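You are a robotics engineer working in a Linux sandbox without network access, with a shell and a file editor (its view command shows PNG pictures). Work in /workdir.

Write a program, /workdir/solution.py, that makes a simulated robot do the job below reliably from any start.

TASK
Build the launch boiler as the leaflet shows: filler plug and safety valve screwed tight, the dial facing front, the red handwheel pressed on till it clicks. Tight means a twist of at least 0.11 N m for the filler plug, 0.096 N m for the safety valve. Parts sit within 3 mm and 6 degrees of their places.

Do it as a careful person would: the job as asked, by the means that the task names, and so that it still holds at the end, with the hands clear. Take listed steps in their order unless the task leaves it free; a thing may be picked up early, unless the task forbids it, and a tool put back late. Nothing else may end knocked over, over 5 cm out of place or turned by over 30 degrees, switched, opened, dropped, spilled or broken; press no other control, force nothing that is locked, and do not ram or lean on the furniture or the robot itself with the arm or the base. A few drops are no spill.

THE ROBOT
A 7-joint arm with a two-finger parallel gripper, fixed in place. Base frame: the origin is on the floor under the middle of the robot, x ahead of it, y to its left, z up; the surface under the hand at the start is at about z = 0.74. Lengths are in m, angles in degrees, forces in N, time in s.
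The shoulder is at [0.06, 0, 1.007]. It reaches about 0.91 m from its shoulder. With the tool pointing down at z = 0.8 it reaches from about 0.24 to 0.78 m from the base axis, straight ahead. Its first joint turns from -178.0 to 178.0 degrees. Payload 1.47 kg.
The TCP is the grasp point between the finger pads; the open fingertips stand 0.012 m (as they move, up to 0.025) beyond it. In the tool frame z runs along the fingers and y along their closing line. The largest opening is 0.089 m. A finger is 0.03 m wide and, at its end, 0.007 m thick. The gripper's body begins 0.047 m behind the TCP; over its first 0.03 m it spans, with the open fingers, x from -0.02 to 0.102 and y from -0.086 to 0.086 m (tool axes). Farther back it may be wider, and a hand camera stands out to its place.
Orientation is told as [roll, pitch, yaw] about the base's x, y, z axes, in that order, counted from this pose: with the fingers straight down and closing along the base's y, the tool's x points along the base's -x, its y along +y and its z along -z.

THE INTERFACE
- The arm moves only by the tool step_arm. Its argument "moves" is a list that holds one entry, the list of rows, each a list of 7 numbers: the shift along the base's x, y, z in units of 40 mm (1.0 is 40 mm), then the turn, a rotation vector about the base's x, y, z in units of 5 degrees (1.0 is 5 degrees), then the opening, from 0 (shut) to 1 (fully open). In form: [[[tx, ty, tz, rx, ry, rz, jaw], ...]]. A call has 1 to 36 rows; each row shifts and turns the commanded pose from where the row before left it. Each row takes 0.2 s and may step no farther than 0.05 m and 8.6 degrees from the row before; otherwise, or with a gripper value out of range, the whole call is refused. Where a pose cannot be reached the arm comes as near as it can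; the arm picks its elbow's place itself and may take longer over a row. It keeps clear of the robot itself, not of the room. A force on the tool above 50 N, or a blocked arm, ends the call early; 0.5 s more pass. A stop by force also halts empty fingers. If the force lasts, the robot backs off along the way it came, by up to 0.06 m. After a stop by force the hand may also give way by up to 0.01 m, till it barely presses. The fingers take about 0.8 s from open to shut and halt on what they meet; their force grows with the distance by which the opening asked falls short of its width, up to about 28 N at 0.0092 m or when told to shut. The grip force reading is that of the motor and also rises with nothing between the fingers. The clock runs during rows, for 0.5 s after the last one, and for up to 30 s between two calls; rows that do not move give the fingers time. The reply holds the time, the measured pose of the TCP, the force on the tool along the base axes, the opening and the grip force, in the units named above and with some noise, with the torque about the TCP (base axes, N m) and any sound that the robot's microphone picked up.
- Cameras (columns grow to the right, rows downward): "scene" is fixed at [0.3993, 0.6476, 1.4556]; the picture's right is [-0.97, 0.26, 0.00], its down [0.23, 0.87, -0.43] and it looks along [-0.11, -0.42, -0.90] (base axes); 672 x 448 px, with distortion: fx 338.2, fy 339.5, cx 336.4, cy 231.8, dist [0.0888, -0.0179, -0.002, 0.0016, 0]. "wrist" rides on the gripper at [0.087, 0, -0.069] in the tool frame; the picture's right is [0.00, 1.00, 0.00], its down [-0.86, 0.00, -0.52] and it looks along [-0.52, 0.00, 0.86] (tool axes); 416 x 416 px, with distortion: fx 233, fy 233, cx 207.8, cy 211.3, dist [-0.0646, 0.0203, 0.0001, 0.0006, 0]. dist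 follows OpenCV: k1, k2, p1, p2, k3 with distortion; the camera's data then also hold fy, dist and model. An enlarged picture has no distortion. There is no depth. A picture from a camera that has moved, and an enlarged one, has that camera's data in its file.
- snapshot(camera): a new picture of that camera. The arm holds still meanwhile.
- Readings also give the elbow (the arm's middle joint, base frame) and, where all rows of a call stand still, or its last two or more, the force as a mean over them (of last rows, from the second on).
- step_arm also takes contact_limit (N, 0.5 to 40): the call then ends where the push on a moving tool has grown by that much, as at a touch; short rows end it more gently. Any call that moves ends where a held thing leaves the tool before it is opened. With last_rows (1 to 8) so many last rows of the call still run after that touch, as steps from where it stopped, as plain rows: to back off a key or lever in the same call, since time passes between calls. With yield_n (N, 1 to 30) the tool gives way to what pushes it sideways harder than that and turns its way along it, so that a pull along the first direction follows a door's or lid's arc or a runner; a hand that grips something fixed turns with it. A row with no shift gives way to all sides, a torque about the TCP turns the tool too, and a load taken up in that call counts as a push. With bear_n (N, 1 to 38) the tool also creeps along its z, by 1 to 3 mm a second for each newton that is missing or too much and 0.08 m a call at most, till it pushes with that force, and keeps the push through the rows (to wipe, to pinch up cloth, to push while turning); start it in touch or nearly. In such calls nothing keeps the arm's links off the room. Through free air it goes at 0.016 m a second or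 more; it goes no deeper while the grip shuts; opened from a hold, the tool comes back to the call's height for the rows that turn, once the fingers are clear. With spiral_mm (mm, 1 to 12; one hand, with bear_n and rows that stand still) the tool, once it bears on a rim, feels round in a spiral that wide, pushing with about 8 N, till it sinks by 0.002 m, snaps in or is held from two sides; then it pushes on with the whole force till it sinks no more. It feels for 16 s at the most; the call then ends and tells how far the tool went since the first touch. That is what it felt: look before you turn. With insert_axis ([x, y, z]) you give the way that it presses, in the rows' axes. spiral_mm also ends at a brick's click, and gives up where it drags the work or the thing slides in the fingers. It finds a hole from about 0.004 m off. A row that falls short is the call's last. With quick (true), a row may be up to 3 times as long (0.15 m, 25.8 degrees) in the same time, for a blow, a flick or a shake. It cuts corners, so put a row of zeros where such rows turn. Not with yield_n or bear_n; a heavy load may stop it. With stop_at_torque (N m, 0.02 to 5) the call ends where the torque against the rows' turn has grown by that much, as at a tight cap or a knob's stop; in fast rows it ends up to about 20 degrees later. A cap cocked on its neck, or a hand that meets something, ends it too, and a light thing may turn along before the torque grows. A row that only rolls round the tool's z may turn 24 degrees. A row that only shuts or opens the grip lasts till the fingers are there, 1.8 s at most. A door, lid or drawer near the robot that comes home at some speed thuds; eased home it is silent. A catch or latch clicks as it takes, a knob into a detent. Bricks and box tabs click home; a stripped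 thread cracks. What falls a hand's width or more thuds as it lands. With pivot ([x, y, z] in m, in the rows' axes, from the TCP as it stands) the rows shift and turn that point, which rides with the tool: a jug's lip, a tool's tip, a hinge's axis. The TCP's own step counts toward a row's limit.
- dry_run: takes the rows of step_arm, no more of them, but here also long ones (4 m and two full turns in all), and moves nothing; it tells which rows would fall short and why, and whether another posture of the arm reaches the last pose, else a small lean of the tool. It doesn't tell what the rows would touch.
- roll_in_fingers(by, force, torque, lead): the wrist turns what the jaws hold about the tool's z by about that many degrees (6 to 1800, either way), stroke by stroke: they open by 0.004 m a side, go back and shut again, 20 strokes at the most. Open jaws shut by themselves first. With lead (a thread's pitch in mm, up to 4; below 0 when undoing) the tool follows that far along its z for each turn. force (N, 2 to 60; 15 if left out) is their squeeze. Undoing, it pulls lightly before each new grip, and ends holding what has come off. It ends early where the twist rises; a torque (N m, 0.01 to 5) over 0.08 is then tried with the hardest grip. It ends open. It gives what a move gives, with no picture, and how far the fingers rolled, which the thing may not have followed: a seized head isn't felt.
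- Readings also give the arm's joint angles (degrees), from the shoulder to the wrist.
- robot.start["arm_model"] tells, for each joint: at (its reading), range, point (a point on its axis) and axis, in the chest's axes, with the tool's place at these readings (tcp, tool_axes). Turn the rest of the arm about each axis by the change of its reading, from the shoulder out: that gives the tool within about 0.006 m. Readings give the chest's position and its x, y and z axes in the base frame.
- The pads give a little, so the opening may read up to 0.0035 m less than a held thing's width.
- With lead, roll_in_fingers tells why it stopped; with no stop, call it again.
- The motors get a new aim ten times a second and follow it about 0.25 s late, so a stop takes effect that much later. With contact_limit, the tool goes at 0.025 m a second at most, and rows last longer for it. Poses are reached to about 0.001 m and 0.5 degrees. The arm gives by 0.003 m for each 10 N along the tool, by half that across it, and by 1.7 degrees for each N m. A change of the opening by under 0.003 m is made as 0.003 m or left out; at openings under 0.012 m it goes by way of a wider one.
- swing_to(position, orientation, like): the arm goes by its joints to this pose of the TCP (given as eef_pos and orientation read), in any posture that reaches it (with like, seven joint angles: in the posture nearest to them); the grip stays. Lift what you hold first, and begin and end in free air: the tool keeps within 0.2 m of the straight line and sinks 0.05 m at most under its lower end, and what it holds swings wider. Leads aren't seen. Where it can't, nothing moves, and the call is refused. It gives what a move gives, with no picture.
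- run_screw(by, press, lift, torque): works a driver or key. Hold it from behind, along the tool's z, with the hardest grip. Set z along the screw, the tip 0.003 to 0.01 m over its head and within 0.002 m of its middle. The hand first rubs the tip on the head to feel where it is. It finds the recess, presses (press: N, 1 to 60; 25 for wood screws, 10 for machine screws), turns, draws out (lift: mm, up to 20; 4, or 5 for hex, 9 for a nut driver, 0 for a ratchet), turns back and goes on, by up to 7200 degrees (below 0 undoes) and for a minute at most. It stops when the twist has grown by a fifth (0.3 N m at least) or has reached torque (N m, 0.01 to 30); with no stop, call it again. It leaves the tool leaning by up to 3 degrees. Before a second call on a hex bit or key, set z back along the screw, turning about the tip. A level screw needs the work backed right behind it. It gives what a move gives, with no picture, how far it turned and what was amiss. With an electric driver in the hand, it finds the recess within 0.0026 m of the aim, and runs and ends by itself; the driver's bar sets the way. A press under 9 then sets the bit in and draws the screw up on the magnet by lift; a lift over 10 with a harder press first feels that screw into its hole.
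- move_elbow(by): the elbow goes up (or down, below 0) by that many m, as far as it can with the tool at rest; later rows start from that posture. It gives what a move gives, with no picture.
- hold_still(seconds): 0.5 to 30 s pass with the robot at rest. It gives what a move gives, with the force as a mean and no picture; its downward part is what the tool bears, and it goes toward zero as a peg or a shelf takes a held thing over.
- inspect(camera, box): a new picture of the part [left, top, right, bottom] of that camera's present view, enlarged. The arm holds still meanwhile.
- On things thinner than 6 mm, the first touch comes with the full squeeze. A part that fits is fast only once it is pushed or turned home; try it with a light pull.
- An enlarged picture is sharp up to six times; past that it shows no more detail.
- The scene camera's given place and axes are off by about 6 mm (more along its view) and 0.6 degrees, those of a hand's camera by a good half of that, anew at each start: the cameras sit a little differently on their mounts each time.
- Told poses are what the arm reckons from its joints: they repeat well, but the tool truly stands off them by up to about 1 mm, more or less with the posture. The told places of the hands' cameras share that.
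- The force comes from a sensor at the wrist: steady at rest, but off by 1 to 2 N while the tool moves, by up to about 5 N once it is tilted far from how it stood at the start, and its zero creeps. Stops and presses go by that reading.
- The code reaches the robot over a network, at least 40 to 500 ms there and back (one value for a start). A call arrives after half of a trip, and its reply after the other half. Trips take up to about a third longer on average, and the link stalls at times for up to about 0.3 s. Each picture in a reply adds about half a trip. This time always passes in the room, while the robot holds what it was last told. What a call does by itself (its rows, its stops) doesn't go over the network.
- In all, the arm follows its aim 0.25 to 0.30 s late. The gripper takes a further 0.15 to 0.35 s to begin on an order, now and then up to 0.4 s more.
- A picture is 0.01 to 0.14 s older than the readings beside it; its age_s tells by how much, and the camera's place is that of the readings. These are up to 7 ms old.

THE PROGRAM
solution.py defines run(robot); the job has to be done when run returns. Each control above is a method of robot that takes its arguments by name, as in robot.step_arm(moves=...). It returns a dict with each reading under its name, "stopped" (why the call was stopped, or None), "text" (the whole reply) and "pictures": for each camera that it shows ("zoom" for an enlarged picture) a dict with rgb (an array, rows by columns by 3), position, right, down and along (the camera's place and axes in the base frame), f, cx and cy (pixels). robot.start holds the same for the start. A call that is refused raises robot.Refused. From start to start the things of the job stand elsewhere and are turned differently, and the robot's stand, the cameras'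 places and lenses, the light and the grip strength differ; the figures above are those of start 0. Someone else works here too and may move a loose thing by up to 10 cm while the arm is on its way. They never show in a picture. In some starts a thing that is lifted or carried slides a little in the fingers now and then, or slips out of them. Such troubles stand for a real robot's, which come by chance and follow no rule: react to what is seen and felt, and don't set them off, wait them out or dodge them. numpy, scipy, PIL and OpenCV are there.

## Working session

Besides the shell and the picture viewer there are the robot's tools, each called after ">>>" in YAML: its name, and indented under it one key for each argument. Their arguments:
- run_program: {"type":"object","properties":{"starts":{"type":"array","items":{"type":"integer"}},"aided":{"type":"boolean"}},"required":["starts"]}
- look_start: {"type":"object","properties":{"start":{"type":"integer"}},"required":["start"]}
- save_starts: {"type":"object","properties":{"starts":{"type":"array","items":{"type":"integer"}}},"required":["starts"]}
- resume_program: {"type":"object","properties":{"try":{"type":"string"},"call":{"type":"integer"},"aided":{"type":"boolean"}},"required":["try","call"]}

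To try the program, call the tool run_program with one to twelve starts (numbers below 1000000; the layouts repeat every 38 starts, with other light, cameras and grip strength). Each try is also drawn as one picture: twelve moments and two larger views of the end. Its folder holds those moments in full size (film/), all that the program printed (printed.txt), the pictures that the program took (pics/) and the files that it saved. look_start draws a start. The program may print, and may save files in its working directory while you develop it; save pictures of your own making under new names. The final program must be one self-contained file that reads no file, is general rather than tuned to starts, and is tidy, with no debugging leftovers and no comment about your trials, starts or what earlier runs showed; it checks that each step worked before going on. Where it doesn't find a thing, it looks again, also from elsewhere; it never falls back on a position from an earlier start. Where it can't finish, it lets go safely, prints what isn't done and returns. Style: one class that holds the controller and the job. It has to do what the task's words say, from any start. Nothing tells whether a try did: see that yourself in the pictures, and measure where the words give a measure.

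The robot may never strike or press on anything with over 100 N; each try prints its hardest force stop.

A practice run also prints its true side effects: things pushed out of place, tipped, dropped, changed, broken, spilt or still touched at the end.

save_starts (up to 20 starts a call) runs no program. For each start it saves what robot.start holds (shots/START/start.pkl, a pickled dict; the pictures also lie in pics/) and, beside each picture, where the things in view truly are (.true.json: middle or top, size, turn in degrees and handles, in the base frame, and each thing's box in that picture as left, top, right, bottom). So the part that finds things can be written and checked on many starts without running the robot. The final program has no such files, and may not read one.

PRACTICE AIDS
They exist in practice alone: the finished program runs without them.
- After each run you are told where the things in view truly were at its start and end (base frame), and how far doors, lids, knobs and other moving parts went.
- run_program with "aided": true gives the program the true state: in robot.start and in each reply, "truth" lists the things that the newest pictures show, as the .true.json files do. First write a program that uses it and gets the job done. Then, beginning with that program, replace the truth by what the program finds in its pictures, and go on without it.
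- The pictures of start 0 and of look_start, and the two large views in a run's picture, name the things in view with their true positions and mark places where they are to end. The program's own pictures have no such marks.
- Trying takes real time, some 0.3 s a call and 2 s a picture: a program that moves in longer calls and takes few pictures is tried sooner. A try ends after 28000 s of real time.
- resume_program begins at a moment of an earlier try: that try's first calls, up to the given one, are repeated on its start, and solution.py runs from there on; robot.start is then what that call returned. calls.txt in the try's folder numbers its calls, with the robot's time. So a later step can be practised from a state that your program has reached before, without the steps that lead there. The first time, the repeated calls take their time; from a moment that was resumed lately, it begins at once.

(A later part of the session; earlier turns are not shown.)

```bash
cd /workdir && sed -n 1,420p src/50_control.py
```

```text
# ------------------------------------------------------------------ the job

class Setback(Exception):
    """A step did not work out; the message says why."""


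class BoilerBuilder:
    """Drives the arm and builds the boiler."""

    def __init__(self, robot):
        self.robot = robot
        self.arm = arm_model(robot.start)
        self.note(robot.start)
        self.opening = OPEN
        self.lens = np.eye(4)
        self.camera = robot.start['pictures']['wrist']
        self.mounts = [inverse(self.tool) @ make_view(self.camera, self.lens).told]
        self.mount = self.mounts[0]
        self.table = 740.0
        self.things = {}
        self.held = None
        self.clutter = np.zeros((0, 3))
        self.clicked = False
        self.shaken = False
        self.unloaded = np.zeros(3)
        self.destination = None
        self.dead_ends = []
        self.trail = []  # DEV

    # -------------------------------------------------------------- moving

    def note(self, reply):
        self.reply = reply
        self.tool = pose(np.array(reply['eef_pos']) * 1000,
                         Rotation.from_euler('xyz', reply['orientation'], degrees=True).as_matrix()) @ TOOL_DOWN
        self.aim = self.tool
        self.joints = np.array(reply['joint angles'], float)
        self.width = reply['width'] * 1000
        self.force = np.array(reply['wrist_force'], float)
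        return reply

    def rows_to(self, poses, start):
        rows = []
        for T in poses:
            rows.append([*((T[:3, 3] - start[:3, 3]) / 40).tolist(),
                         *(rotation_vector(T[:3, :3] @ start[:3, :3].T) / 5).tolist(), float(self.opening / OPEN)])
            start = T
        return rows

    def follow(self, poses, step=40.0, rest=1, **options):
        """Moves the tool through the poses; gives the reason if it was stopped on the way."""
        way = [self.aim]
        for T in poses:
            way += between(way[-1], T, step, min(8.0, step))
        way += way[-1:] * rest
        for first in range(0, len(way) - 1, 36):
            self.step(self.rows_to(way[first + 1:first + 37], way[first]), **options)
            if self.reply['stopped']:
                return self.reply['stopped']
            self.aim = way[min(first + 36, len(way) - 1)]
        return None

    def step(self, rows, **options):
        """One call of the arm; a load that has left the fingers meanwhile is a setback."""
        try:
            self.note(self.robot.step_arm(moves=[rows], **options))
        except self.robot.Refused as refusal:
            raise Setback(f'the arm refused a move: {refusal}')
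        if 'heard' in self.reply['text']: self.say('heard', self.reply['text'].partition('heard:')[2])  # DEV
        if self.reply['stopped']: self.say('stopped:', self.reply['stopped'], self.force)  # DEV
        self.clicked |= any(sound in self.reply['text'].partition('heard:')[2] for sound in ('snap', 'click'))
        if self.held is not None and (self.width < self.opening + 1.5 or 'left the tool' in (self.reply['stopped'] or '')):
            self.lose_load()

    def lose_load(self):
        part, self.held, self.shaken, self.destination = self.held, None, True, None
        part.last_seen, part.T = (self.tool @ part.grip)[:3, 3], None
        raise Setback(f'the {part.name} slipped out of the fingers')

    def settle_at(self, tool, within=0.3):
        """Steps to a pose close by until the readings agree with it."""
        for _ in range(4):
            if apart(tool, self.tool) <= within or self.follow([tool @ inverse(self.tool) @ self.aim], step=4, rest=2):
                break

    def feel_to(self, tool, step):
        """Moves slowly to a pose close by; tells whether it got there without meeting anything."""
        return any(not self.follow([tool], step=step, contact_limit=limit) for limit in (4, 5))

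    def set_opening(self, opening):
        self.opening = float(np.clip(opening, 0, OPEN))
        self.follow([self.aim], rest=3)

    def obstacles(self, *without):
        """Points on everything that stands on the table."""
        return np.vstack([self.clutter] + [moved(thing.T, thing.shape.cloud) for thing in self.things.values()
                                           if thing.T is not None and thing is not self.held
                                           and not any(thing is other for other in without)])

    def ground_gap(self, points, rim=1.0):
        """The least height of a set of points over the table, or over the board with a rim round it."""
        level = np.full(points.shape[:-1], self.table)
        if 'board' in self.things:
            board = self.things['board']
            level[beyond(board.shape, moved(inverse(board.T), points)[..., :2]) < rim] += BOARD_THICKNESS
        return (points[..., 2] - level).min(-1)

    def room_at(self, tool, width, cloud):
        """The hand's clearance at a pose."""
        return min(hand_gaps(tool, width, cloud)[0], self.ground_gap(moved(tool, hand_corners(width))))

    def is_free(self, way, cloud, margin=8.0):
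        """Whether hand, load and forearm keep clear along a way of (tool pose, joints)."""
        for tool, joints in way:
            if self.room_at(tool, round(self.width), cloud) < margin:
                return False
            if self.held is not None:
                T, shape = tool @ self.held.grip, self.held.shape
                if min(beyond(shape, moved(inverse(T), cloud)).min(), self.ground_gap(moved(T, shape.cloud))) < margin:
                    return False
            if joints is not None and not self.forearm_is_clear(joints, cloud):
                return False
        return True

    def forearm_is_clear(self, joints, cloud):
        points = forward(self.arm, joints)[1]
        links = np.vstack([np.linspace(points[3], points[5], 8), points[6:]])
        high = cloud[cloud[:, 2] > links[:, 2].min() - 85]
        return links[:, 2].min() > self.table + 95 and not (np.linalg.norm(high[:, None] - links, axis=2) < 85).any()

    def raised(self, tool, height, seed):
        """A reachable pose over the given one, drawn toward the robot if need be, and its joints."""
        inward = unit((self.arm.points[0] - tool[:3, 3]) * (1, 1, 0))
        for pull in (0, 20, 45, 80, 120):
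            T = pose(Z * max(0, height - tool[2, 3]) + inward * pull) @ tool
            joints = joints_for(self.arm, T, seed)
            if joints is not None:
                return T, joints
        return None

    def routes(self, goal):
        """Clear ways to the goal: up as far as is needed, across as the joints turn, and down; or out and in along the fingers too."""
        if apart(goal, self.tool) < 15:
            yield [goal]
        end, cloud = joints_for(self.arm, goal), self.obstacles()
        near = np.linalg.norm((goal - self.tool)[:2, 3]) < 70
        for out, back in ((0, 0), (0, 50), (40, 0), (40, 50)) if end is not None else ():
            start, finish = self.tool @ shift(z=-out), goal @ shift(z=-back)
            for height in self.table + np.array([0, 90, 130, 170, 210, 250, 290, 340][0 if near else 2:]):
                first, last = self.raised(start, height, self.joints), self.raised(finish, height, end)
                if first is None or last is None:
                    continue
                count = int(max(np.linalg.norm(last[0][:3, 3] - first[0][:3, 3]) / 15, abs(last[1] - first[1]).max() / 4)) + 1
                across = [(forward(self.arm, q)[0], q) for q in np.linspace(first[1], last[1], count + 1)[1:-1]]
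                rise, descent = [start, first[0]][out == 0:], [last[0], finish, goal][::1 + (back == 0)]
                legs = poses_on([self.tool] + rise)[1:] + poses_on(descent)[:-1]
                if self.is_free(across[1:], cloud) and self.is_free([(T, None) for T in legs], cloud, 1.0):
                    yield rise + [T for T, _ in across[1::2]] + descent

    def can_follow(self, way):
        """Asks the arm whether it would get along the way, for it also keeps clear of itself."""
        way = way[::-1][::1 + len(way) // 37][::-1]
        try:
            return 'fall short' not in self.robot.dry_run(moves=[self.rows_to(way, self.aim)])['text']
        except self.robot.Refused:
            return False

    def come_to_rest(self):
        """In free air the pose asked for is the one that is read; presses and stops leave the two apart."""
        if apart(self.aim, self.tool) > 1.5:
            self.follow([self.aim], rest=2)
            self.aim = self.tool

    def travel(self, goal, speed=40.0):
        """Takes the tool through free air to the goal."""
        self.destination = goal
        for attempt in range(3):
            self.come_to_rest()
            way = next(filter(self.can_follow, islice(self.routes(goal), 4)), None)
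            stopped = self.follow(way, step=speed) if way else 'no clear way'
            if not stopped:
                if apart(self.aim, self.tool) > 1.5: self.say('off by', departure(self.aim, self.tool))  # DEV
                self.come_to_rest()
                if 1.5 < apart(goal, self.tool) < 25:
                    stopped = self.follow([goal], step=10)
            if not stopped and apart(goal, self.tool) < 4:
                return
            self.say('travel:', stopped, '%.1f' % apart(goal, self.tool), np.round(self.joints), np.round(joints_for(self.arm, goal) if way else 0))  # DEV
            if attempt < 2:
                self.reset_posture(goal)
        raise Setback(f'the arm did not get there: {stopped or "it fell short"}')

    def ill_luck(self, tool):
        """What it costs to go again near poses at which the present step has come to nothing."""
        return 1.5 * sum(np.linalg.norm((T - tool)[:3, 3]) < 80 and np.linalg.norm(rotation_vector(inverse(T) @ tool)) < 20
                         for T in self.dead_ends)

    def rise(self):
        """Takes the hand gently out from between things, and high over the table."""
        outward, cloud = unit((self.tool[:3, 3] - self.arm.points[0]) * (1, 1, 0)), self.obstacles()
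        starts = [self.tool @ shift(z=-30), shift(z=30) @ self.tool, pose(30 * Z + 30 * outward) @ self.tool]
        for start in sorted(starts, key=lambda T: -round(self.room_at(T, round(self.width), cloud) / 10)):
            high = self.raised(start, self.table + 320, self.joints)
            if high is not None and self.can_follow([start, high[0]]):
                if not self.follow([start], step=5, rest=0, contact_limit=10):
                    self.follow([high[0]], step=25)
                return

    def reset_posture(self, goal):
        """Rises, and swings by the joints to an elbow-up posture high over the goal."""
        self.rise()
        last = self.raised(goal, self.table + 340, None)
        if last is not None and self.tool[2, 3] > self.table + 220:
            T, joints = last
            orientation = Rotation.from_matrix((T @ TOOL_DOWN)[:3, :3]).as_euler('xyz', degrees=True)
            try:
                self.note(self.robot.swing_to(position=(T[:3, 3] / 1000).tolist(), orientation=orientation.tolist(),
                                              like=joints.tolist()))
            except self.robot.Refused:
                pass

    # -------------------------------------------------------------- looking

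    def look(self, points=None, detail=None):
        """A picture from the hand's camera, enlarged about the points; in several parts if `detail` (mm a pixel) needs it."""
        wrist = self.camera
        size = np.array(wrist['rgb'].shape[1::-1])
        low, high, side = np.zeros(2), size, size.min()
        if points is not None:
            p = moved(inverse(self.tool @ self.mount @ self.lens), points)
            rays = p[:, :2] / np.maximum(p[:, 2:], 1.0)
            square = np.minimum((rays ** 2).sum(1, keepdims=True), 2.0)
            pixels = rays * (1 + wrist['dist'][0] * square + wrist['dist'][1] * square ** 2) * wrist['f'] + (wrist['cx'], wrist['cy'])
            low, high = (pixels.min(0) - 4).clip(0, size), (pixels.max(0) + 4).clip(0, size)
            side = np.clip(min(max(high - low), detail * side * wrist['f'] / p[:, 2].mean() if detail else side), 70, side)
        counts = np.maximum(1, np.ceil((high - low - 0.15 * side) / (side - 6))).astype(int)
        us, vs = (np.clip((low[k] + high[k] - side) / 2 + (np.arange(n) - (n - 1) / 2) * (side - 6), 0, size[k] - side)
                  for k, n in enumerate(counts))
        picture = stitched([self.robot.inspect(camera='wrist', box=[int(u), int(v), int(u) + int(side), int(v) + int(side)])
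                            ['pictures']['zoom'] for v in vs for u in us])
        view = make_view(picture, self.lens)
        if len(self.mounts) < 30:
            self.mounts.append(inverse(self.tool) @ view.told)
            self.mount = pose(np.median([T[:3, 3] for T in self.mounts], axis=0),
                              Rotation.from_matrix([T[:3, :3] for T in self.mounts]).mean().as_matrix())
        self.tool = view.tool = view.told @ inverse(self.mount)
        view.width = self.width
        view.blockers = [(hand_model(round(self.width, 1)), view.tool)]
        self.keep(view, picture)  # DEV
        return view

    def viewpoint(self, target, azimuth, elevation, distance, above):
        """The tool pose from which the camera sees the target along the azimuth, so far above its picture's middle."""
        slope = angle_between(self.mount[:3, 2], Z)
        R = turn(Z, azimuth) @ turn(Y, elevation - 90 + slope - above) @ TOOL_DOWN
        ray = (turn(Z, azimuth) @ turn(Y, elevation))[:3, 0]
        return pose(np.asarray(target) - ray * distance - R[:3, :3] @ self.mount[:3, 3]) @ R

    def go_to_viewpoint(self, target, azimuth, elevation, distance, above=6.0, subject=None):
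        """Goes to the clear and comfortable viewpoint that comes nearest to the one asked for."""
        cloud, choices = self.obstacles(), []
        others = self.obstacles(subject) - target
        others = others[others[:, 2] > 0]
        for swerve in (0, 20, -20, 45, -45, 75, -75, 110, -110):
            for flatter in (0, 10, 20, -10, -20):
                for farther in (0, 50, 100):
                    tool = self.viewpoint(target, azimuth + swerve, elevation - flatter, distance + farther, above)
                    choices.append((abs(swerve) / 30 + abs(flatter) / 12 + farther / 50 + self.ill_luck(tool), tool))
        best = (np.inf, None)
        for cost, tool in sorted(choices, key=lambda choice: choice[0]):
            if subject is not None and cost < best[0]:
                ray = unit((tool @ self.mount)[:3, 3] - target)
                aside = np.linalg.norm(np.cross(others[others @ ray > 10], ray), axis=1).min(initial=99)
                cost += max(0, 15 - aside) / 4
            if cost < best[0]:
                joints = joints_for(self.arm, tool)
                if cost + awkwardness(joints) < best[0] and self.is_free([(tool, joints)], cloud, 14):
                    best = (cost + awkwardness(joints), tool)
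        if best[1] is None:
            raise Setback('no place to look from')
        self.travel(best[1])

    def add(self, name, kind, T):
        self.things[name] = SimpleNamespace(name=name, kind=kind, shape=SHAPES[kind], T=T, last_seen=None, host=None,
                                            done=False, tries=0, searches=0, doubts=0, tried_holds=Counter())
        return self.things[name]

    def board_views(self):
        """Pictures that may show the board: the fixed camera's, then the hand's from one place after another."""
        size = self.robot.start['pictures']['scene']['rgb'].shape[1::-1]
        yield make_view(self.robot.inspect(camera='scene', box=[0, 0, *size])['pictures']['zoom'], np.eye(4))
        for azimuth in (30, 0, 60, -30):
            tool = self.viewpoint(moved(turn(Z, azimuth), (480, 0, self.table)), azimuth + 90, 70, 520, 5)
            self.reset_posture(tool)
            self.travel(tool)
            yield self.look()

    def find_bedplate(self):
        """Finds the board roughly, then the bedplate on it and how the camera sits on the hand."""
        for view in self.board_views():
            middle = onto_level(view, view.centre, self.table + BOARD_THICKNESS)
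            board = board_guess(view, pose(middle), 420, range(0, 360, 3), 6.0)
            self.add('board', 'board', board)
            self.add('bedplate', 'bedplate', board @ shift(z=BOARD_THICKNESS))
            self.clutter = moved(board, UNSEEN)
            try:
                if self.calibrate():
                    return
            except Setback:
                pass
        raise Setback('the bedplate was not found')

    def calibrate(self):
        """Fits the camera's seat to views of the fingers and from all round the bedplate; tells whether they agree."""
        bedplate = self.things['bedplate']
        T, views, fingers = bedplate.T, [], []
        for azimuth, elevation in ((180, 80), (180, 48), (-90, 86), (0, 48), (0, 88), (-90, 64)):
            self.go_to_viewpoint(moved(T, (30, -5, 0)), heading(T[:3, 0]) + azimuth, elevation, 270 if views else 350)
            views.append(self.look(moved(T, bedplate.shape.cloud * (1.1 if views else 1.4))))
            if len(views) == 1:
                T = board_guess(views[0], T, 50, range(-5, 6), 2.0)
            views.append(self.look(moved(T, [(x, y, 5) for x in (-80, 80) for y in (-45, 45)])))
        for opening in (30, OPEN):
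            self.set_opening(opening)
            shape = hand_model(round(self.width, 1), 3)
            view = self.look(moved(self.tool, shape.cloud), 0.25)
            view.blockers = []
            fingers.append([shape, view.tool, [view], (1e-3,) * 6])
        every, tries = views + [finger[2][0] for finger in fingers], []
        for depth in range(-12, 13, 3):
            lens = fit_lens(fingers, every, shift(z=depth), (8, 4, 2.5, 1.5, 1, 0.7))
            tries.append((sum(edge_support(*finger[:3])[0] for finger in fingers), lens))
        things = [[bedplate.shape, T, views, (8, 8, 0.01, 0.01, 0.01, 3)]] + fingers
        lens = fit_lens(things, every, max(tries, key=lambda one: one[0])[1], (7, 5, 3))
        things[0][3] = (8, 8, 8, 0.01, 0.01, 3)
        lens = fit_lens(things, every, lens, (2.5, 1.5, 1, 0.7, 0.5))
        T = things[0][1]
        support = [edge_support(*thing[:3])[0] for thing in things]
        print('lens', lens[:3, 3].round(1), rotation_vector(lens).round(2), T[:3, 3].round(1), np.round(support, 2))  # DEV
        if support[0] < 0.5 or min(support) < 0.35:
            return False
        self.lens, self.table = lens, T[2, 3] - 2 * BOARD_THICKNESS
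        bedplate.T, self.things['board'].T = T, T @ shift(z=-BOARD_THICKNESS)
        return True

    def sweep(self, swerve=0):
        """Fine pictures of the board and the table round it, each spot from two or more sides, and wide ones."""
        board = self.things['board'].T
        views, wide_views = [], []
        for xs, azimuth in (((-270, 30, 330), 180), ((330, 30, -270), 0)):
            for x in xs:
                self.go_to_viewpoint(moved(board, (x, -30, 0)), heading(board[:3, 0]) + azimuth + swerve, 66, 430, 8)
                views.append(self.look(moved(board, [(x + dx, y, 0) for dx in (-175, 175) for y in (-245, 195)]), 0.62))
                wide_views.append(self.look())
        return views, wide_views

    def prepare(self, views, *subjects):
        """Copies of the views that have their paints and know what may stand in the way of the subjects."""
        blockers = [(thing.shape, self.tool @ thing.grip if thing is self.held else thing.T) for thing in self.things.values()
                    if thing.T is not None and thing.kind not in ('board', 'bedplate', 'racks')
                    and not any(thing is subject for subject in subjects)]
        for view in views:
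            if view.paints is None:
                view.paints = paint_maps(view, self.wood)
            open_pixels(view)
        return [SimpleNamespace(**{**vars(view), 'blockers': view.blockers[:1] + blockers}) for view in views]

    def steady(self, views):
        """Corrects each view's camera by the board and the bedplate."""
        for view in views:
            fit_lens([[self.things[name].shape, self.things[name].T, [view], (1e-3,) * 6] for name in ('board', 'bedplate')],
                     [view], self.lens, (4, 2.5, 1.5, 1), (0.7, 0.15))
        return views

    def survey(self):
        """Looks the table over and finds the leaflet and the parts."""
        board = self.things['board'].T
        views, wide_views = self.sweep()
        self.wood = wood_tone(views, board)
        leaflet = leaflet_guess(wide_views, board, self.wood)
        self.add('leaflet', 'leaflet', fit(SHAPES['leaflet'], leaflet, wide_views, (8, 5, 3, 2), (8, 5, 5, 1, 0.3, 2)))
        self.add('racks', 'racks', board)
        for name, _, _ in STEPS:
            self.add(name, name.rstrip(' 12'), board @ RACKED[name] if name in RACKED else None)
        found = self.find_missing(self.steady(views), (-440, 500), (-242, 215))
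        for part in [self.things[name] for name, _, _ in STEPS if name not in RACKED]:
            try:
                if part.name not in found or found[part.name].support < 0.55 or found[part.name].outside > 0.3:
                    self.locate(part)
            except Setback as setback:
                print(setback)
        self.clutter = np.zeros((0, 3))

    def solids(self, but=None):
        """The (shape, pose) pairs of what is known to stand on the board and the table."""
        return [(thing.shape, thing.T) for thing in self.things.values()
                if thing.T is not None and thing is not but and thing.kind not in ('board', 'racks')]

    def find_missing(self, views, xs, ys, perched=False):
        """Looks for all parts whose place is not known, in a stretch of the board's frame; gives the sightings by name."""
        missing, found = [thing for thing in self.things.values() if thing.T is None], {}
        for one in find_parts([thing.kind for thing in missing], self.prepare(views), self.things['board'].T,
                              np.arange(*xs, 2.0), np.arange(*ys, 2.0), self.solids(), perched):
            part = next(thing for thing in missing if thing.kind == one.kind and thing.T is None)
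            part.T, found[part.name] = one.T, one
            self.say('found', one.kind, self.where(one.T), 's%.2f i%.2f o%.2f' % (one.support, one.inside, one.outside))  # DEV
        return found

    def views_round(self, centre, extent, swerve, elevation):
        """Pictures from three sides of a box with the given centre and half sizes in the board's frame."""
        board, views = self.things['board'].T, []
        middle, corners = moved(board, centre), moved(board, centre + np.where(CORNERS, extent, np.negative(extent)))
        for azimuth, slope in ((-50, elevation), (10, 85), (50, elevation)):
            self.go_to_viewpoint(middle, heading(middle) + azimuth + swerve / 2, slope, 360)
            views.append(self.look(corners, 0.6))
        return views

    def search_for(self, part):
        """Looks for a part round the place where it was last seen, then all over the table; it may also lie on the boiler."""
        board, swerve = self.things['board'].T, (0, 40, -40, 75, -75)[part.searches % 5]
```

```bash
cd /workdir && sed -n 420,800p src/50_control.py
```

```text
        board, swerve = self.things['board'].T, (0, 40, -40, 75, -75)[part.searches % 5]
        part.searches += 1
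        if part.last_seen is not None:
            x, y, _ = moved(inverse(board), part.last_seen)
            part.last_seen, perched = None, beyond(SHAPES['bedplate'], np.array([x, y])) < 70
            views = self.views_round((x, y, 0), (130, 130, 0), swerve, 56)
            if perched:
                views += self.views_round(*BOILER, swerve, 50)
            self.find_missing(self.steady(views), (x - 150, x + 150), (y - 150, y + 150), perched)
        if part.T is None:
            views = self.steady(self.sweep(swerve)[0] + self.views_round(*BOILER, -swerve, 50))
            self.check_places(views)
            self.find_missing(views, (-480, 540), (-242, 240), True)
        if part.T is None:
            raise Setback(f'the {part.name} was not found')

    def check_places(self, views):
        """Forgets the places of loose parts that the views show to be empty."""
        for part in self.things.values():
            if part.kind in KINDS and part.T is not None and part.host is None and part is not self.held:
                middle = moved(part.T, part.shape.middle)
                own = best_views(self.prepare(views, part), middle, 2)
                if own and in_sight(own[0], moved(part.T, part.shape.cloud[::20])).mean() > 0.7:
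                    one = fitted(part.kind, part.T, own, (3, 2, 1.2), (1.5, 1.5, 0.5, 2, 2, 2))
                    if one.support < 0.33 and one.inside < one.outside + 0.15:
                        self.say('gone', part.name, 's%.2f i%.2f o%.2f' % (one.support, one.inside, one.outside))  # DEV
                        part.T, part.last_seen = None, middle

    def look_at(self, part, T, margin=8.0):
        return self.look(moved(T, np.where(CORNERS, part.shape.high + margin, part.shape.low - margin)))

    def locate(self, part):
        """Finds where a part lies now, from above and from the side; gives the views."""
        searches = part.searches
        for _ in range(4):
            if part.T is None:
                part.last_seen = part.last_seen if part.searches == searches else None
                self.search_for(part)
            middle = moved(part.T, part.shape.middle)
            self.go_to_viewpoint(middle, heading(middle) + 50, 85, 240, subject=part)
            self.check_places([self.look(middle + 150 * sphere(20) * (1, 1, 0))])
            for other in [thing for thing in self.things.values() if thing.T is None and thing.last_seen is not None]:
                if other is not part and other.T is None and np.linalg.norm(other.last_seen - middle) < 200:
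                    self.search_for(other)
            if part.T is None:
                continue
            views = [self.look_at(part, part.T, 12)]
            azimuth, normal = heading(middle) - 50, part.T[:3, 1]
            if part.kind in ('shield', 'bend') and abs(normal[2]) < 0.7:
                azimuth = heading(normal * np.sign(normal @ (turn(Z, azimuth)[:3, 0] - 10 * Z)))
            self.go_to_viewpoint(middle, azimuth, 48, 150 + part.shape.reach, subject=part)
            views = self.prepare(views + [self.look_at(part, part.T, 12)], part)
            for view in views:
                view.play = 0.6
            one = max((fitted(part.kind, part.T, views, (*wide, 2, 1.2, 0.7)) for wide in ((4, 3), ())), key=lambda one: one.worth)
            rivals = [one] + sightings(part.kind, [middle], views, self.things['board'].T)[:1]
            one = max([one] + [polished(part.kind, rival.T, views) for rival in rivals], key=lambda one: one.worth)
            self.say('located', part.name, self.where(one.T), 's%.2f i%.2f o%.2f' % (one.support, one.inside, one.outside), 'moved %.1f' % np.linalg.norm(moved(one.T, part.shape.middle) - middle))  # DEV
            singles = [edge_support(part.shape, one.T, [view]) for view in one.views]
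            if one.support > max(0.42, 0.95 - one.inside + one.outside) and has_its_paint(one, 0) \
                    and all(support > 0.3 or count < 20 for support, count in singles) \
                    and is_possible(one, self.things['board'].T, self.solids(part)):
                part.T = one.T
                return views
            part.T, part.last_seen = None, middle
        raise Setback(f'the {part.name} was not made out')

    # -------------------------------------------------------------- choosing a grip

    def stance(self, hold, T, cloud, drop):
        """For each offset of a hold on a part at T: what it costs, the opening to come or go with, and the lift it needs."""
        tool = T @ hold.frame
        corners = moved(tool, hand_corners(hold.width))
        corners = corners[corners[:, 2] < corners[:, 2].min() + 14]
        floor = self.ground_gap(corners + (hold.offsets @ tool[:3, :3].T)[:, None])
        lift = np.clip(1.5 - floor, 0, drop)
        costs, openings = np.full((2, len(floor)), np.inf)
        usable = floor + lift > -0.1
        if usable.any():
            shut = hand_gaps(tool, hold.width, cloud, hold.offsets[usable], most=8.0)
            for spare, penalty in ((6.5, 0), (3.0, 0.4), (1.8, 2.0)):
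                opening = min(OPEN, hold.width + 2 * spare)
                gap = np.minimum(shut, hand_gaps(tool, opening, cloud, hold.offsets[usable], most=8.0))
                cost = np.full(len(floor), np.inf)
                cost[usable] = np.where(gap > 1, 2 / np.maximum(gap, 1), np.inf) + penalty
                openings[cost < costs], costs = opening, np.minimum(cost, costs)
        return costs + 1 / np.maximum(floor + lift, 0.5) + lift / 3, openings, lift

    def posture_cost(self, tool, cloud):
        """What it costs the arm to stand at a pose, from which it must be able to draw back and to rise."""
        joints = joints_for(self.arm, tool)
        if joints is None or not self.forearm_is_clear(joints, cloud) or not self.raised(tool, tool[2, 3] + 30, joints):
            return np.inf
        near, far = (awkwardness(joints_for(self.arm, tool @ shift(z=-back), joints)) for back in (40, 60))
        return max(awkwardness(joints), near, min(far, near + 2)) + self.ill_luck(tool)

    def best_stances(self, hold, poses, cloud, bound, drop=0.0):
        """For each offset of a hold, the cheapest of the part's (cost, pose) pairs: its cost, pose and opening."""
        best, openings, chosen = np.full(len(hold.costs), np.inf), np.zeros(len(hold.costs)), np.zeros((len(hold.costs), 4, 4))
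        for extra, T in poses:
            extra += lean_cost(T @ hold.frame)
            if extra >= bound:
                continue
            costs, opening, lift = self.stance(hold, T, cloud, drop)
            costs += np.linalg.norm(hold.centres @ (T @ hold.frame)[:2, :3].T, axis=1) / 60
            better = costs + extra < np.minimum(best, bound)
            if better.any():
                costs += extra + self.posture_cost(T @ hold.frame @ pose(hold.offsets[np.where(better, costs, np.inf).argmin()]), cloud)
                better = costs < best
                best[better], openings[better], chosen[better] = costs[better], opening[better], T
                chosen[better, 2, 3] += lift[better]
        return best, chosen, openings

    def plan_move(self, part, T, goals, bound, drop=0.0):
        """The cheapest grip that takes the part from T to one of the (cost, pose) pairs which goals(hold) gives."""
        traits, cloud = KINDS[part.kind], self.obstacles(part)
        T = shift(z=np.clip(-self.ground_gap(moved(T, part.shape.cloud), -3), 0, 2)) @ T
        if traits.round and abs(T[2, 2]) < 0.95:
            T = T @ turn(Z, heading(T[2, :2]) + 90 * (part.kind == 'valve'))
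        starts = [(0, about_middle(part.kind, T, flip) @ spin) for flip in traits.flips
                  for spin in (traits.turns if traits.round else traits.turns[:1])]
        hopes = [(hold.costs.min() + min(lean_cost(start @ hold.frame) for _, start in starts)
                  + min((cost + lean_cost(goal @ hold.frame) for cost, goal in goals(hold)), default=np.inf), hold)
                 for hold in holds(part.kind)]
        plan = None
        for hope, hold in sorted(hopes, key=lambda one: one[0]):
            if hope + 0.7 >= bound:
                break
            taking, start, opening = self.best_stances(hold, starts, cloud, bound)
            taking += part.tried_holds[hold.width, hold.pitch]
            if taking.min() < bound:
                leaving, goal, release = self.best_stances(hold, goals(hold), cloud, bound - taking.min(), drop)
                k = (hold.costs + taking + leaving).argmin()
                if hold.costs[k] + taking[k] + leaving[k] < bound:
                    bound = hold.costs[k] + taking[k] + leaving[k]
                    plan = SimpleNamespace(cost=bound, start=start[k], goal=goal[k], opening=opening[k], release=release[k],
                                           width=hold.width, grip=inverse(hold.frame @ pose(hold.offsets[k])), pitch=hold.pitch,
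                                           contact=hold.centres[k] - hold.offsets[k], spin=None)
        return plan

    def crowding(self, part, spots):
        """How ill each of the spots suits a part: for the things round it, the edges of board and table, and the reach."""
        board, cloud = self.things['board'], self.obstacles(part)
        room = cKDTree(cloud[:, :2]).query(spots[:, :2])[0]
        tall = cKDTree(cloud[cloud[:, 2] > board.T[2, 3] + 25, :2]).query(spots[:, :2])[0]
        flat = moved(inverse(board.T), spots)[:, :2]
        edges = beyond(board.shape, flat).clip(0) / 15 + (-140 - flat[:, 1]).clip(0) / 40
        return (40 / np.maximum(room - 0.7 * min(part.shape.reach, 50), 3) + 80 / np.maximum(tall, 8) + edges
                + abs(np.linalg.norm(spots[:, :2], axis=1) - 500) / 150)

    def free_spots(self, part, count):
        """Places on the board with room to put a part down, best first."""
        spots = moved(self.things['board'].T, [(x, y, 0) for x in range(-300, 400, 10) for y in range(-180, 90, 10)])
        costs, chosen = self.crowding(part, spots), []
        for _ in range(count):
            chosen.append(spots[costs.argmin()])
            costs[np.linalg.norm(spots - chosen[-1], axis=1) < 90] = np.inf
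        return chosen

    def resting(self, part, spot, attitude):
        """The pose of a part that is turned so and touches the ground at the spot."""
        T = attitude @ pose(-part.shape.middle)
        return pose(spot - Z * moved(T, part.shape.cloud)[:, 2].min()) @ T

    def has_room(self, part, T, *but):
        """Whether nothing is in the way of a part at the pose but the given things and the board."""
        others = self.obstacles(part, self.things['board'], *but)
        return cKDTree(moved(T, part.shape.cloud)).query(others, distance_upper_bound=5)[0].min() > 2

    def plan_onward(self, part, T, bound):
        """An easy move into the part's seat if there is one; else one that stands it up; else a harder one into its seat."""
        return self.plan_final(part, T, 7) or self.plan_standing(part, T) or self.plan_final(part, T, bound)

    def plan_final(self, part, T, bound, spins=None):
        seat = self.seat(part)
        goals = [(0, seat @ spin) for spin in spins or KINDS[part.kind].turns]
        plan = self.plan_move(part, T, lambda hold: goals, bound)
        if plan is not None:
            plan.spin = inverse(seat) @ plan.goal
        return plan

    def plan_standing(self, part, T):
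        """A move that stands the part up, to be gripped anew.

        It goes on the board or in its holder; a shield on end against a saddle, the dial into its socket facing another way."""
        shape, board = part.shape, self.things['board'].T
        if part.kind == 'dial':
            return self.plan_final(part, T, 14, [turn(Z, angle) for angle in (90, 180, 270)])
        if part.kind in ('barrel', 'bend', 'shield'):
            places = [board @ RACKED[part.name] @ spin for spin in KINDS[part.kind].turns]
            if part.kind == 'shield':
                places = [self.things['bedplate'].T @ turn(Z, side) @ shift(83, horn, 0.4) @ turn(Y, -11) @ turn(Z, face)
                          @ shift(25, 0, 50) @ turn(Y, -90) @ about(shape.middle, turn(Y, end))
                          for side in (0, 180) for horn in (28, -28) for face in (90, -90) for end in (0, 180)]
            if any(apart(place, T) < 15 for place in places):
                return None
            holders = [self.things[name] for name in ('racks', 'bedplate', 'saddle 1', 'saddle 2')]
            sequels = [(self.plan_final(part, place, 14), place) for place in places if self.has_room(part, place, *holders)]
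            places = [(sequel.cost / 2, place) for sequel, place in sequels if sequel]
            return self.plan_move(part, T, lambda hold: places, 16)
        base = shape.cloud[shape.cloud[:, 2] < shape.low[2] + 0.1, :2].max(0).min()
        lean = 0.45 * heading((shape.middle[2] - shape.low[2], base))
        if lean < 7 and part.kind != 'saddle':
            return None
        spots = self.free_spots(part, 2)

        @lru_cache(None)
        def goals(axis, sign):
            return [(rank / 3 + share ** 3 / 2, self.resting(part, spot, turn(Z, yaw) @ turn(axis, -sign * lean * share)))
                    for rank, spot in enumerate(spots) for share in (0, 1, 1.7)[:1 + 2 * abs(sign)] for yaw in range(0, 360, 30)]
        return self.plan_move(part, T, lambda hold: goals(tuple(hold.axis), int(np.sign(hold.pitch))), 12, 5.0)

    def plan(self, part):
        """The next move for a part; if going on from where it lies is hard, one that lays it down handier."""
        plan = self.plan_onward(part, part.T, 14)
        if plan is None or plan.cost > 10.5:
            return self.plan_lying(part, plan.cost + 2 if plan else 30) or plan
        return plan

    def plan_lying(self, part, bound):
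        """A move that lays the part down in the open, and costs less than the bound together with the move after it."""
        flat = X if KINDS[part.kind].round and part.kind != 'valve' else KINDS[part.kind].lands[0].axis
        attitudes, spots = [swing(flat, Z), swing(-flat, Z)], self.free_spots(part, 4)
        if part.kind == 'barrel':
            attitudes = [turn(Z, heading(part.T[:3, 0])) @ turn(X, 70 * np.sign(part.T[2, 1]))]
            spots.append(np.r_[moved(part.T, part.shape.middle)[:2], self.table + BOARD_THICKNESS])
        groups = [[self.resting(part, spot, turn(Z, yaw) @ attitude) for spot in spots]
                  for attitude in attitudes for yaw in range(0, 360, 45)]
        groups = [[T for T in group if self.has_room(part, T)] for group in groups]
        best = None
        while any(groups) and (best is None or bound - best.cost > 6):
            plan = self.plan_move(part, part.T, lambda hold: [(0, T) for group in groups for T in group], min(16, bound - 3), 3.0)
            if plan is None:
                break
            sequel = self.plan_onward(part, plan.goal, 10)
            if sequel and plan.cost + sequel.cost < bound:
                best, bound = plan, plan.cost + sequel.cost
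            groups = [group for group in groups if all(apart(T, plan.goal) > 5 for T in group)]
        return best

    def push_ways(self, part):
        """The (cost, direction, length) of straight pushes that take a part to more open ground, best first."""
        cloud, own = self.obstacles(part), moved(part.T, part.shape.cloud)
        middle, heights = moved(part.T, part.shape.middle), cloud[:, 2] - own[:, 2].min()
        walls = cKDTree(cloud[(heights > 2.5) & (heights < max(14, np.ptp(own[:, 2]))), :2])
        core = (middle + 0.6 * (own[::7] - middle))[:, :2]
        least = min(0.7 * walls.query(core)[0].min(), 0.35 * part.shape.reach)
        ways = [(way, length) for way in (turn(Z, yaw)[:3, 0] for yaw in range(0, 360, 15)) for length in (20, 40, 60)
                if walls.query(core + np.arange(0, length + 1, 2)[:, None, None] * way[:2])[0].min() > least]
        costs = self.crowding(part, np.array([middle] + [middle + way * length for way, length in ways]))
        return sorted(((cost + length / 50, way, length) for cost, (way, length) in zip(costs[1:], ways) if cost < costs[0] + 1),
                      key=lambda one: one[0])

    def plan_push(self, part):
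        """Tool poses from and to which the shut fingers push a part that cannot be gripped where it lies."""
        cloud, own = self.obstacles(part), moved(part.T, part.shape.cloud)
        middle, floor, height = moved(part.T, part.shape.middle), own[:, 2].min(), np.ptp(own[:, 2])
        near = cloud[np.linalg.norm(cloud - middle, axis=1) < 380]
        leans = [turn(Y, pitch) for pitch in (0, 25, -25, 50, -50, 68, -68)] + [turn(X, roll) for roll in (20, -20, 40, -40)]
        choices = [(cost + lean_cost(lean @ TOOL_DOWN) + abs(side) / 12 + 2 * share + spin % 90 / 60, way, length, spin, lean, side, share)
                   for cost, way, length in self.push_ways(part) for spin in range(0, 360, 45) for lean in leans
                   for side in (0, 8, -8) for share in (0.15, 0.6)]
        for _, way, length, spin, lean, side, share in sorted(choices, key=lambda choice: choice[0]):
            R = turn(Z, heading(way) + spin) @ lean @ TOOL_DOWN
            tips = moved(R, hand_corners(0))
            tips = tips[tips[:, 2] < tips[:, 2].min() + max(2, min(height, 20) * (1 - share))]
            aside = np.cross(Z, way)
            start = pose(way * ((own @ way).min() - (tips @ way).max() - 2.5) + aside * (middle @ aside + side - (tips @ aside).mean())
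                         + Z * (floor + max(1.8, share * min(height, 20)) - tips[:, 2].min())) @ R
            path = [pose(way * s) @ start for s in np.arange(0, length + 4, 4)]
            lifted = [T @ shift(z=-z) for T in (start, path[-1]) for z in (15, 30, 45)]
            if hand_gaps(start, 0, own)[0] > 1 and min(hand_gaps(T, 0, own)[0] for T in path[1:5]) < -1.5 \
                    and all(self.room_at(T, 0, near) > 1.2 for T in path + lifted) \
                    and self.posture_cost(start, cloud) + self.posture_cost(path[-1], cloud) < 4:
                return start, path[-1]
        raise Setback(f'there is no grip for the {part.name}')

    # -------------------------------------------------------------- handling

    def reach_for(self, part, plan, views):
        """Looks at a part once more from just over it, and puts the open fingers round it."""
        tool = plan.start @ inverse(plan.grip)
        own = moved(inverse(tool), moved(plan.start, part.shape.cloud))
        back = shift(z=np.clip(own[:, 2].min() - tip_reach(plan.opening) - 10, -70, -25))
        while joints_for(self.arm, tool @ back) is None and back[2, 3] < -20:
            back = back @ shift(z=5)
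        self.set_opening(plan.opening)
        self.travel(tool @ back)
        last = self.prepare([self.look_at(part, part.T)], part)
        one = fitted(part.kind, part.T, last + views, (2, 1.2, 0.7, 0.5), (2, 2, 2, 3, 3, 3))
        support, count = edge_support(part.shape, one.T, last)
        self.say('hover', self.where(one.T), 's%.2f last %.2f' % (one.support, support))  # DEV
        if support < 0.35 and count > 15:
            part.T, part.last_seen, self.destination = None, tool[:3, 3], None
            raise Setback(f'the {part.name} is no longer there')
        tool, part.T = one.T @ inverse(part.T) @ tool, one.T @ inverse(part.T) @ plan.start
        self.follow([tool @ back], step=10, rest=3)
        self.unloaded = self.force
        if not (self.feel_to(tool @ shift(z=-8), 4) and self.feel_to(tool, 1.5)) and apart(tool, self.tool) > 2.5:
            self.follow([self.tool @ back], step=10)
            raise Setback(f'the fingers met something on the way to the {part.name}')
        self.settle_at(tool, 0.5)

    def pick(self, part, plan, views):
        """Takes a part as planned and lifts it clear."""
        self.reach_for(part, plan, views)
        if np.ptp(moved(part.T, part.shape.cloud)[:, 2]) < 7.5 or self.ground_gap(moved(self.tool, [plan.contact])) < 6:
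            self.set_opening(min(plan.opening, plan.width + 6))
            self.bear_down(2, 4)
            self.say('touch down', self.where(inverse(plan.start @ inverse(plan.grip)) @ self.tool, 1), self.force)  # DEV
        x, _, z = moved(inverse(self.tool) @ part.T @ inverse(plan.grip), plan.contact) - plan.contact
        self.set_opening(plan.width - 12)
        self.say('grip', 'w%.1f of %.1f' % (self.width, plan.width), self.reply['grasp_force'], self.force, np.round((x, z), 1))  # DEV
        if abs(self.width - plan.width) > 3:
            part.tried_holds[plan.width, plan.pitch] += 1.5
            self.let_go(plan.opening)
            raise Setback(f'the fingers missed the {part.name}')
        part.grip, part.contact, part.room, self.held = shift(x, 0, z) @ plan.grip, plan.contact, plan.opening, part
        out = part.T[:3, 2] if part.T[2, 2] > 0.99 else Z
        if self.follow([pose(out * 14) @ self.aim], step=3, rest=0, contact_limit=18):
            self.let_go(plan.opening)
            raise Setback(f'the {part.name} did not come free')
        above = self.raised(self.aim, self.aim[2, 3] + 25, self.joints)
        if above is not None:
            self.follow([above[0]], step=10, rest=0)
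        self.mishap(part, plan)  # DEV

    def push(self, part):
        """Pushes a part into the open with the shut fingers."""
        start, end = self.plan_push(part)
        self.say('push', self.where(start), self.where(end))  # DEV
        self.set_opening(0)
        self.travel(start @ shift(z=-45))
        self.dead_ends.append(start)
        if self.feel_to(start, 3):
            self.follow([end], step=3, contact_limit=8)
        part.T, part.last_seen = None, moved(part.T, part.shape.middle) + (self.tool - start)[:3, 3]
        self.follow([pose(2 * unit((start - end)[:3, 3])) @ self.tool @ shift(z=-z) for z in (0, 45)], step=8)

    def let_go(self, opening):
        """Opens the fingers and draws them away."""
        if self.held is not None:
            self.held.T, self.held = self.tool @ self.held.grip, None
        self.set_opening(opening)
        self.follow([self.aim @ shift(z=-12)], step=4, rest=0)
        self.follow([self.aim @ shift(z=-28)], step=12)

    def check_grip(self, part):
        """Sees how the held part sits between the fingers, where it may have slid down or tipped; gives the view."""
        view = self.look_at(part, self.tool @ part.grip, 12)
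        T, own = self.tool @ part.grip, self.prepare([view], part)
        pads = self.tool @ pose(part.contact) @ turn(Y, heading(-self.tool[2, [2, 0]]))

        def best(slides, reaches, give, edges=1):
            fits = [fitted(part.kind, pads @ slide @ inverse(pads) @ T, own, reaches, give, pads) for slide in slides]
            for one in fits:
                one.support *= min(1, one.count / max(edges, 1)) ** 0.5
            return max(fits, key=lambda one: one.support - 0.008 * apart(pads, one.T @ inverse(T) @ pads))

        one = best([shift(0, y, z) for y in (0, -0.8, 0.8) for z in (0, 3, 6, 9)], (1.5, 1, 0.7, 0.5), (0.5, 0.7, 1, 0.7, 0.3, 0.7))
        if one.support < 0.9:
            pitches = (-5, 5, -12, 12, -22, 22) + (-35, 35, -50, 50, -70, 70) * bool(one.support < 0.5)
            tipped = best([shift(z=z) @ turn(Y, pitch) for z in (0, 6) for pitch in pitches],
                          (4, 2.5, 1.5, 1, 0.7, 0.5), (1, 0.7, 4, 1, 10, 1), min(one.count, 90))
            self.say('pitch? s%.2f vs %.2f' % (tipped.support, one.support), self.where(inverse(pads) @ tipped.T @ inverse(T) @ pads, 1)) if tipped.support > one.support + 0.04 else 0  # DEV
            one = tipped if tipped.support > one.support + 0.1 else one
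        self.say('in hand s%.2f' % one.support, self.where(inverse(pads) @ one.T @ inverse(T) @ pads, 1))  # DEV
        if one.support < 0.35:
            raise Setback(f'the {part.name} has turned in the fingers')
        part.grip = inverse(self.tool) @ one.T
        return view

    def height_over(self, goal):
        return (self.tool @ self.held.grip - goal)[2, 3]

    def lower(self, goal, entry, push=5.0):
        """Lowers the held part toward its goal, giving way to what it touches, until it bears; it is rocked where it sticks."""
        rocking = [turn(axis, angle) for axis in (Z, X, Y) for angle in (0.8, -1.6, 0.8)]
        stalls, last = 0, np.inf
        for _ in range(40):
            force, away = self.force - self.unloaded, (self.tool @ self.held.grip - goal)[:3, 3]
```

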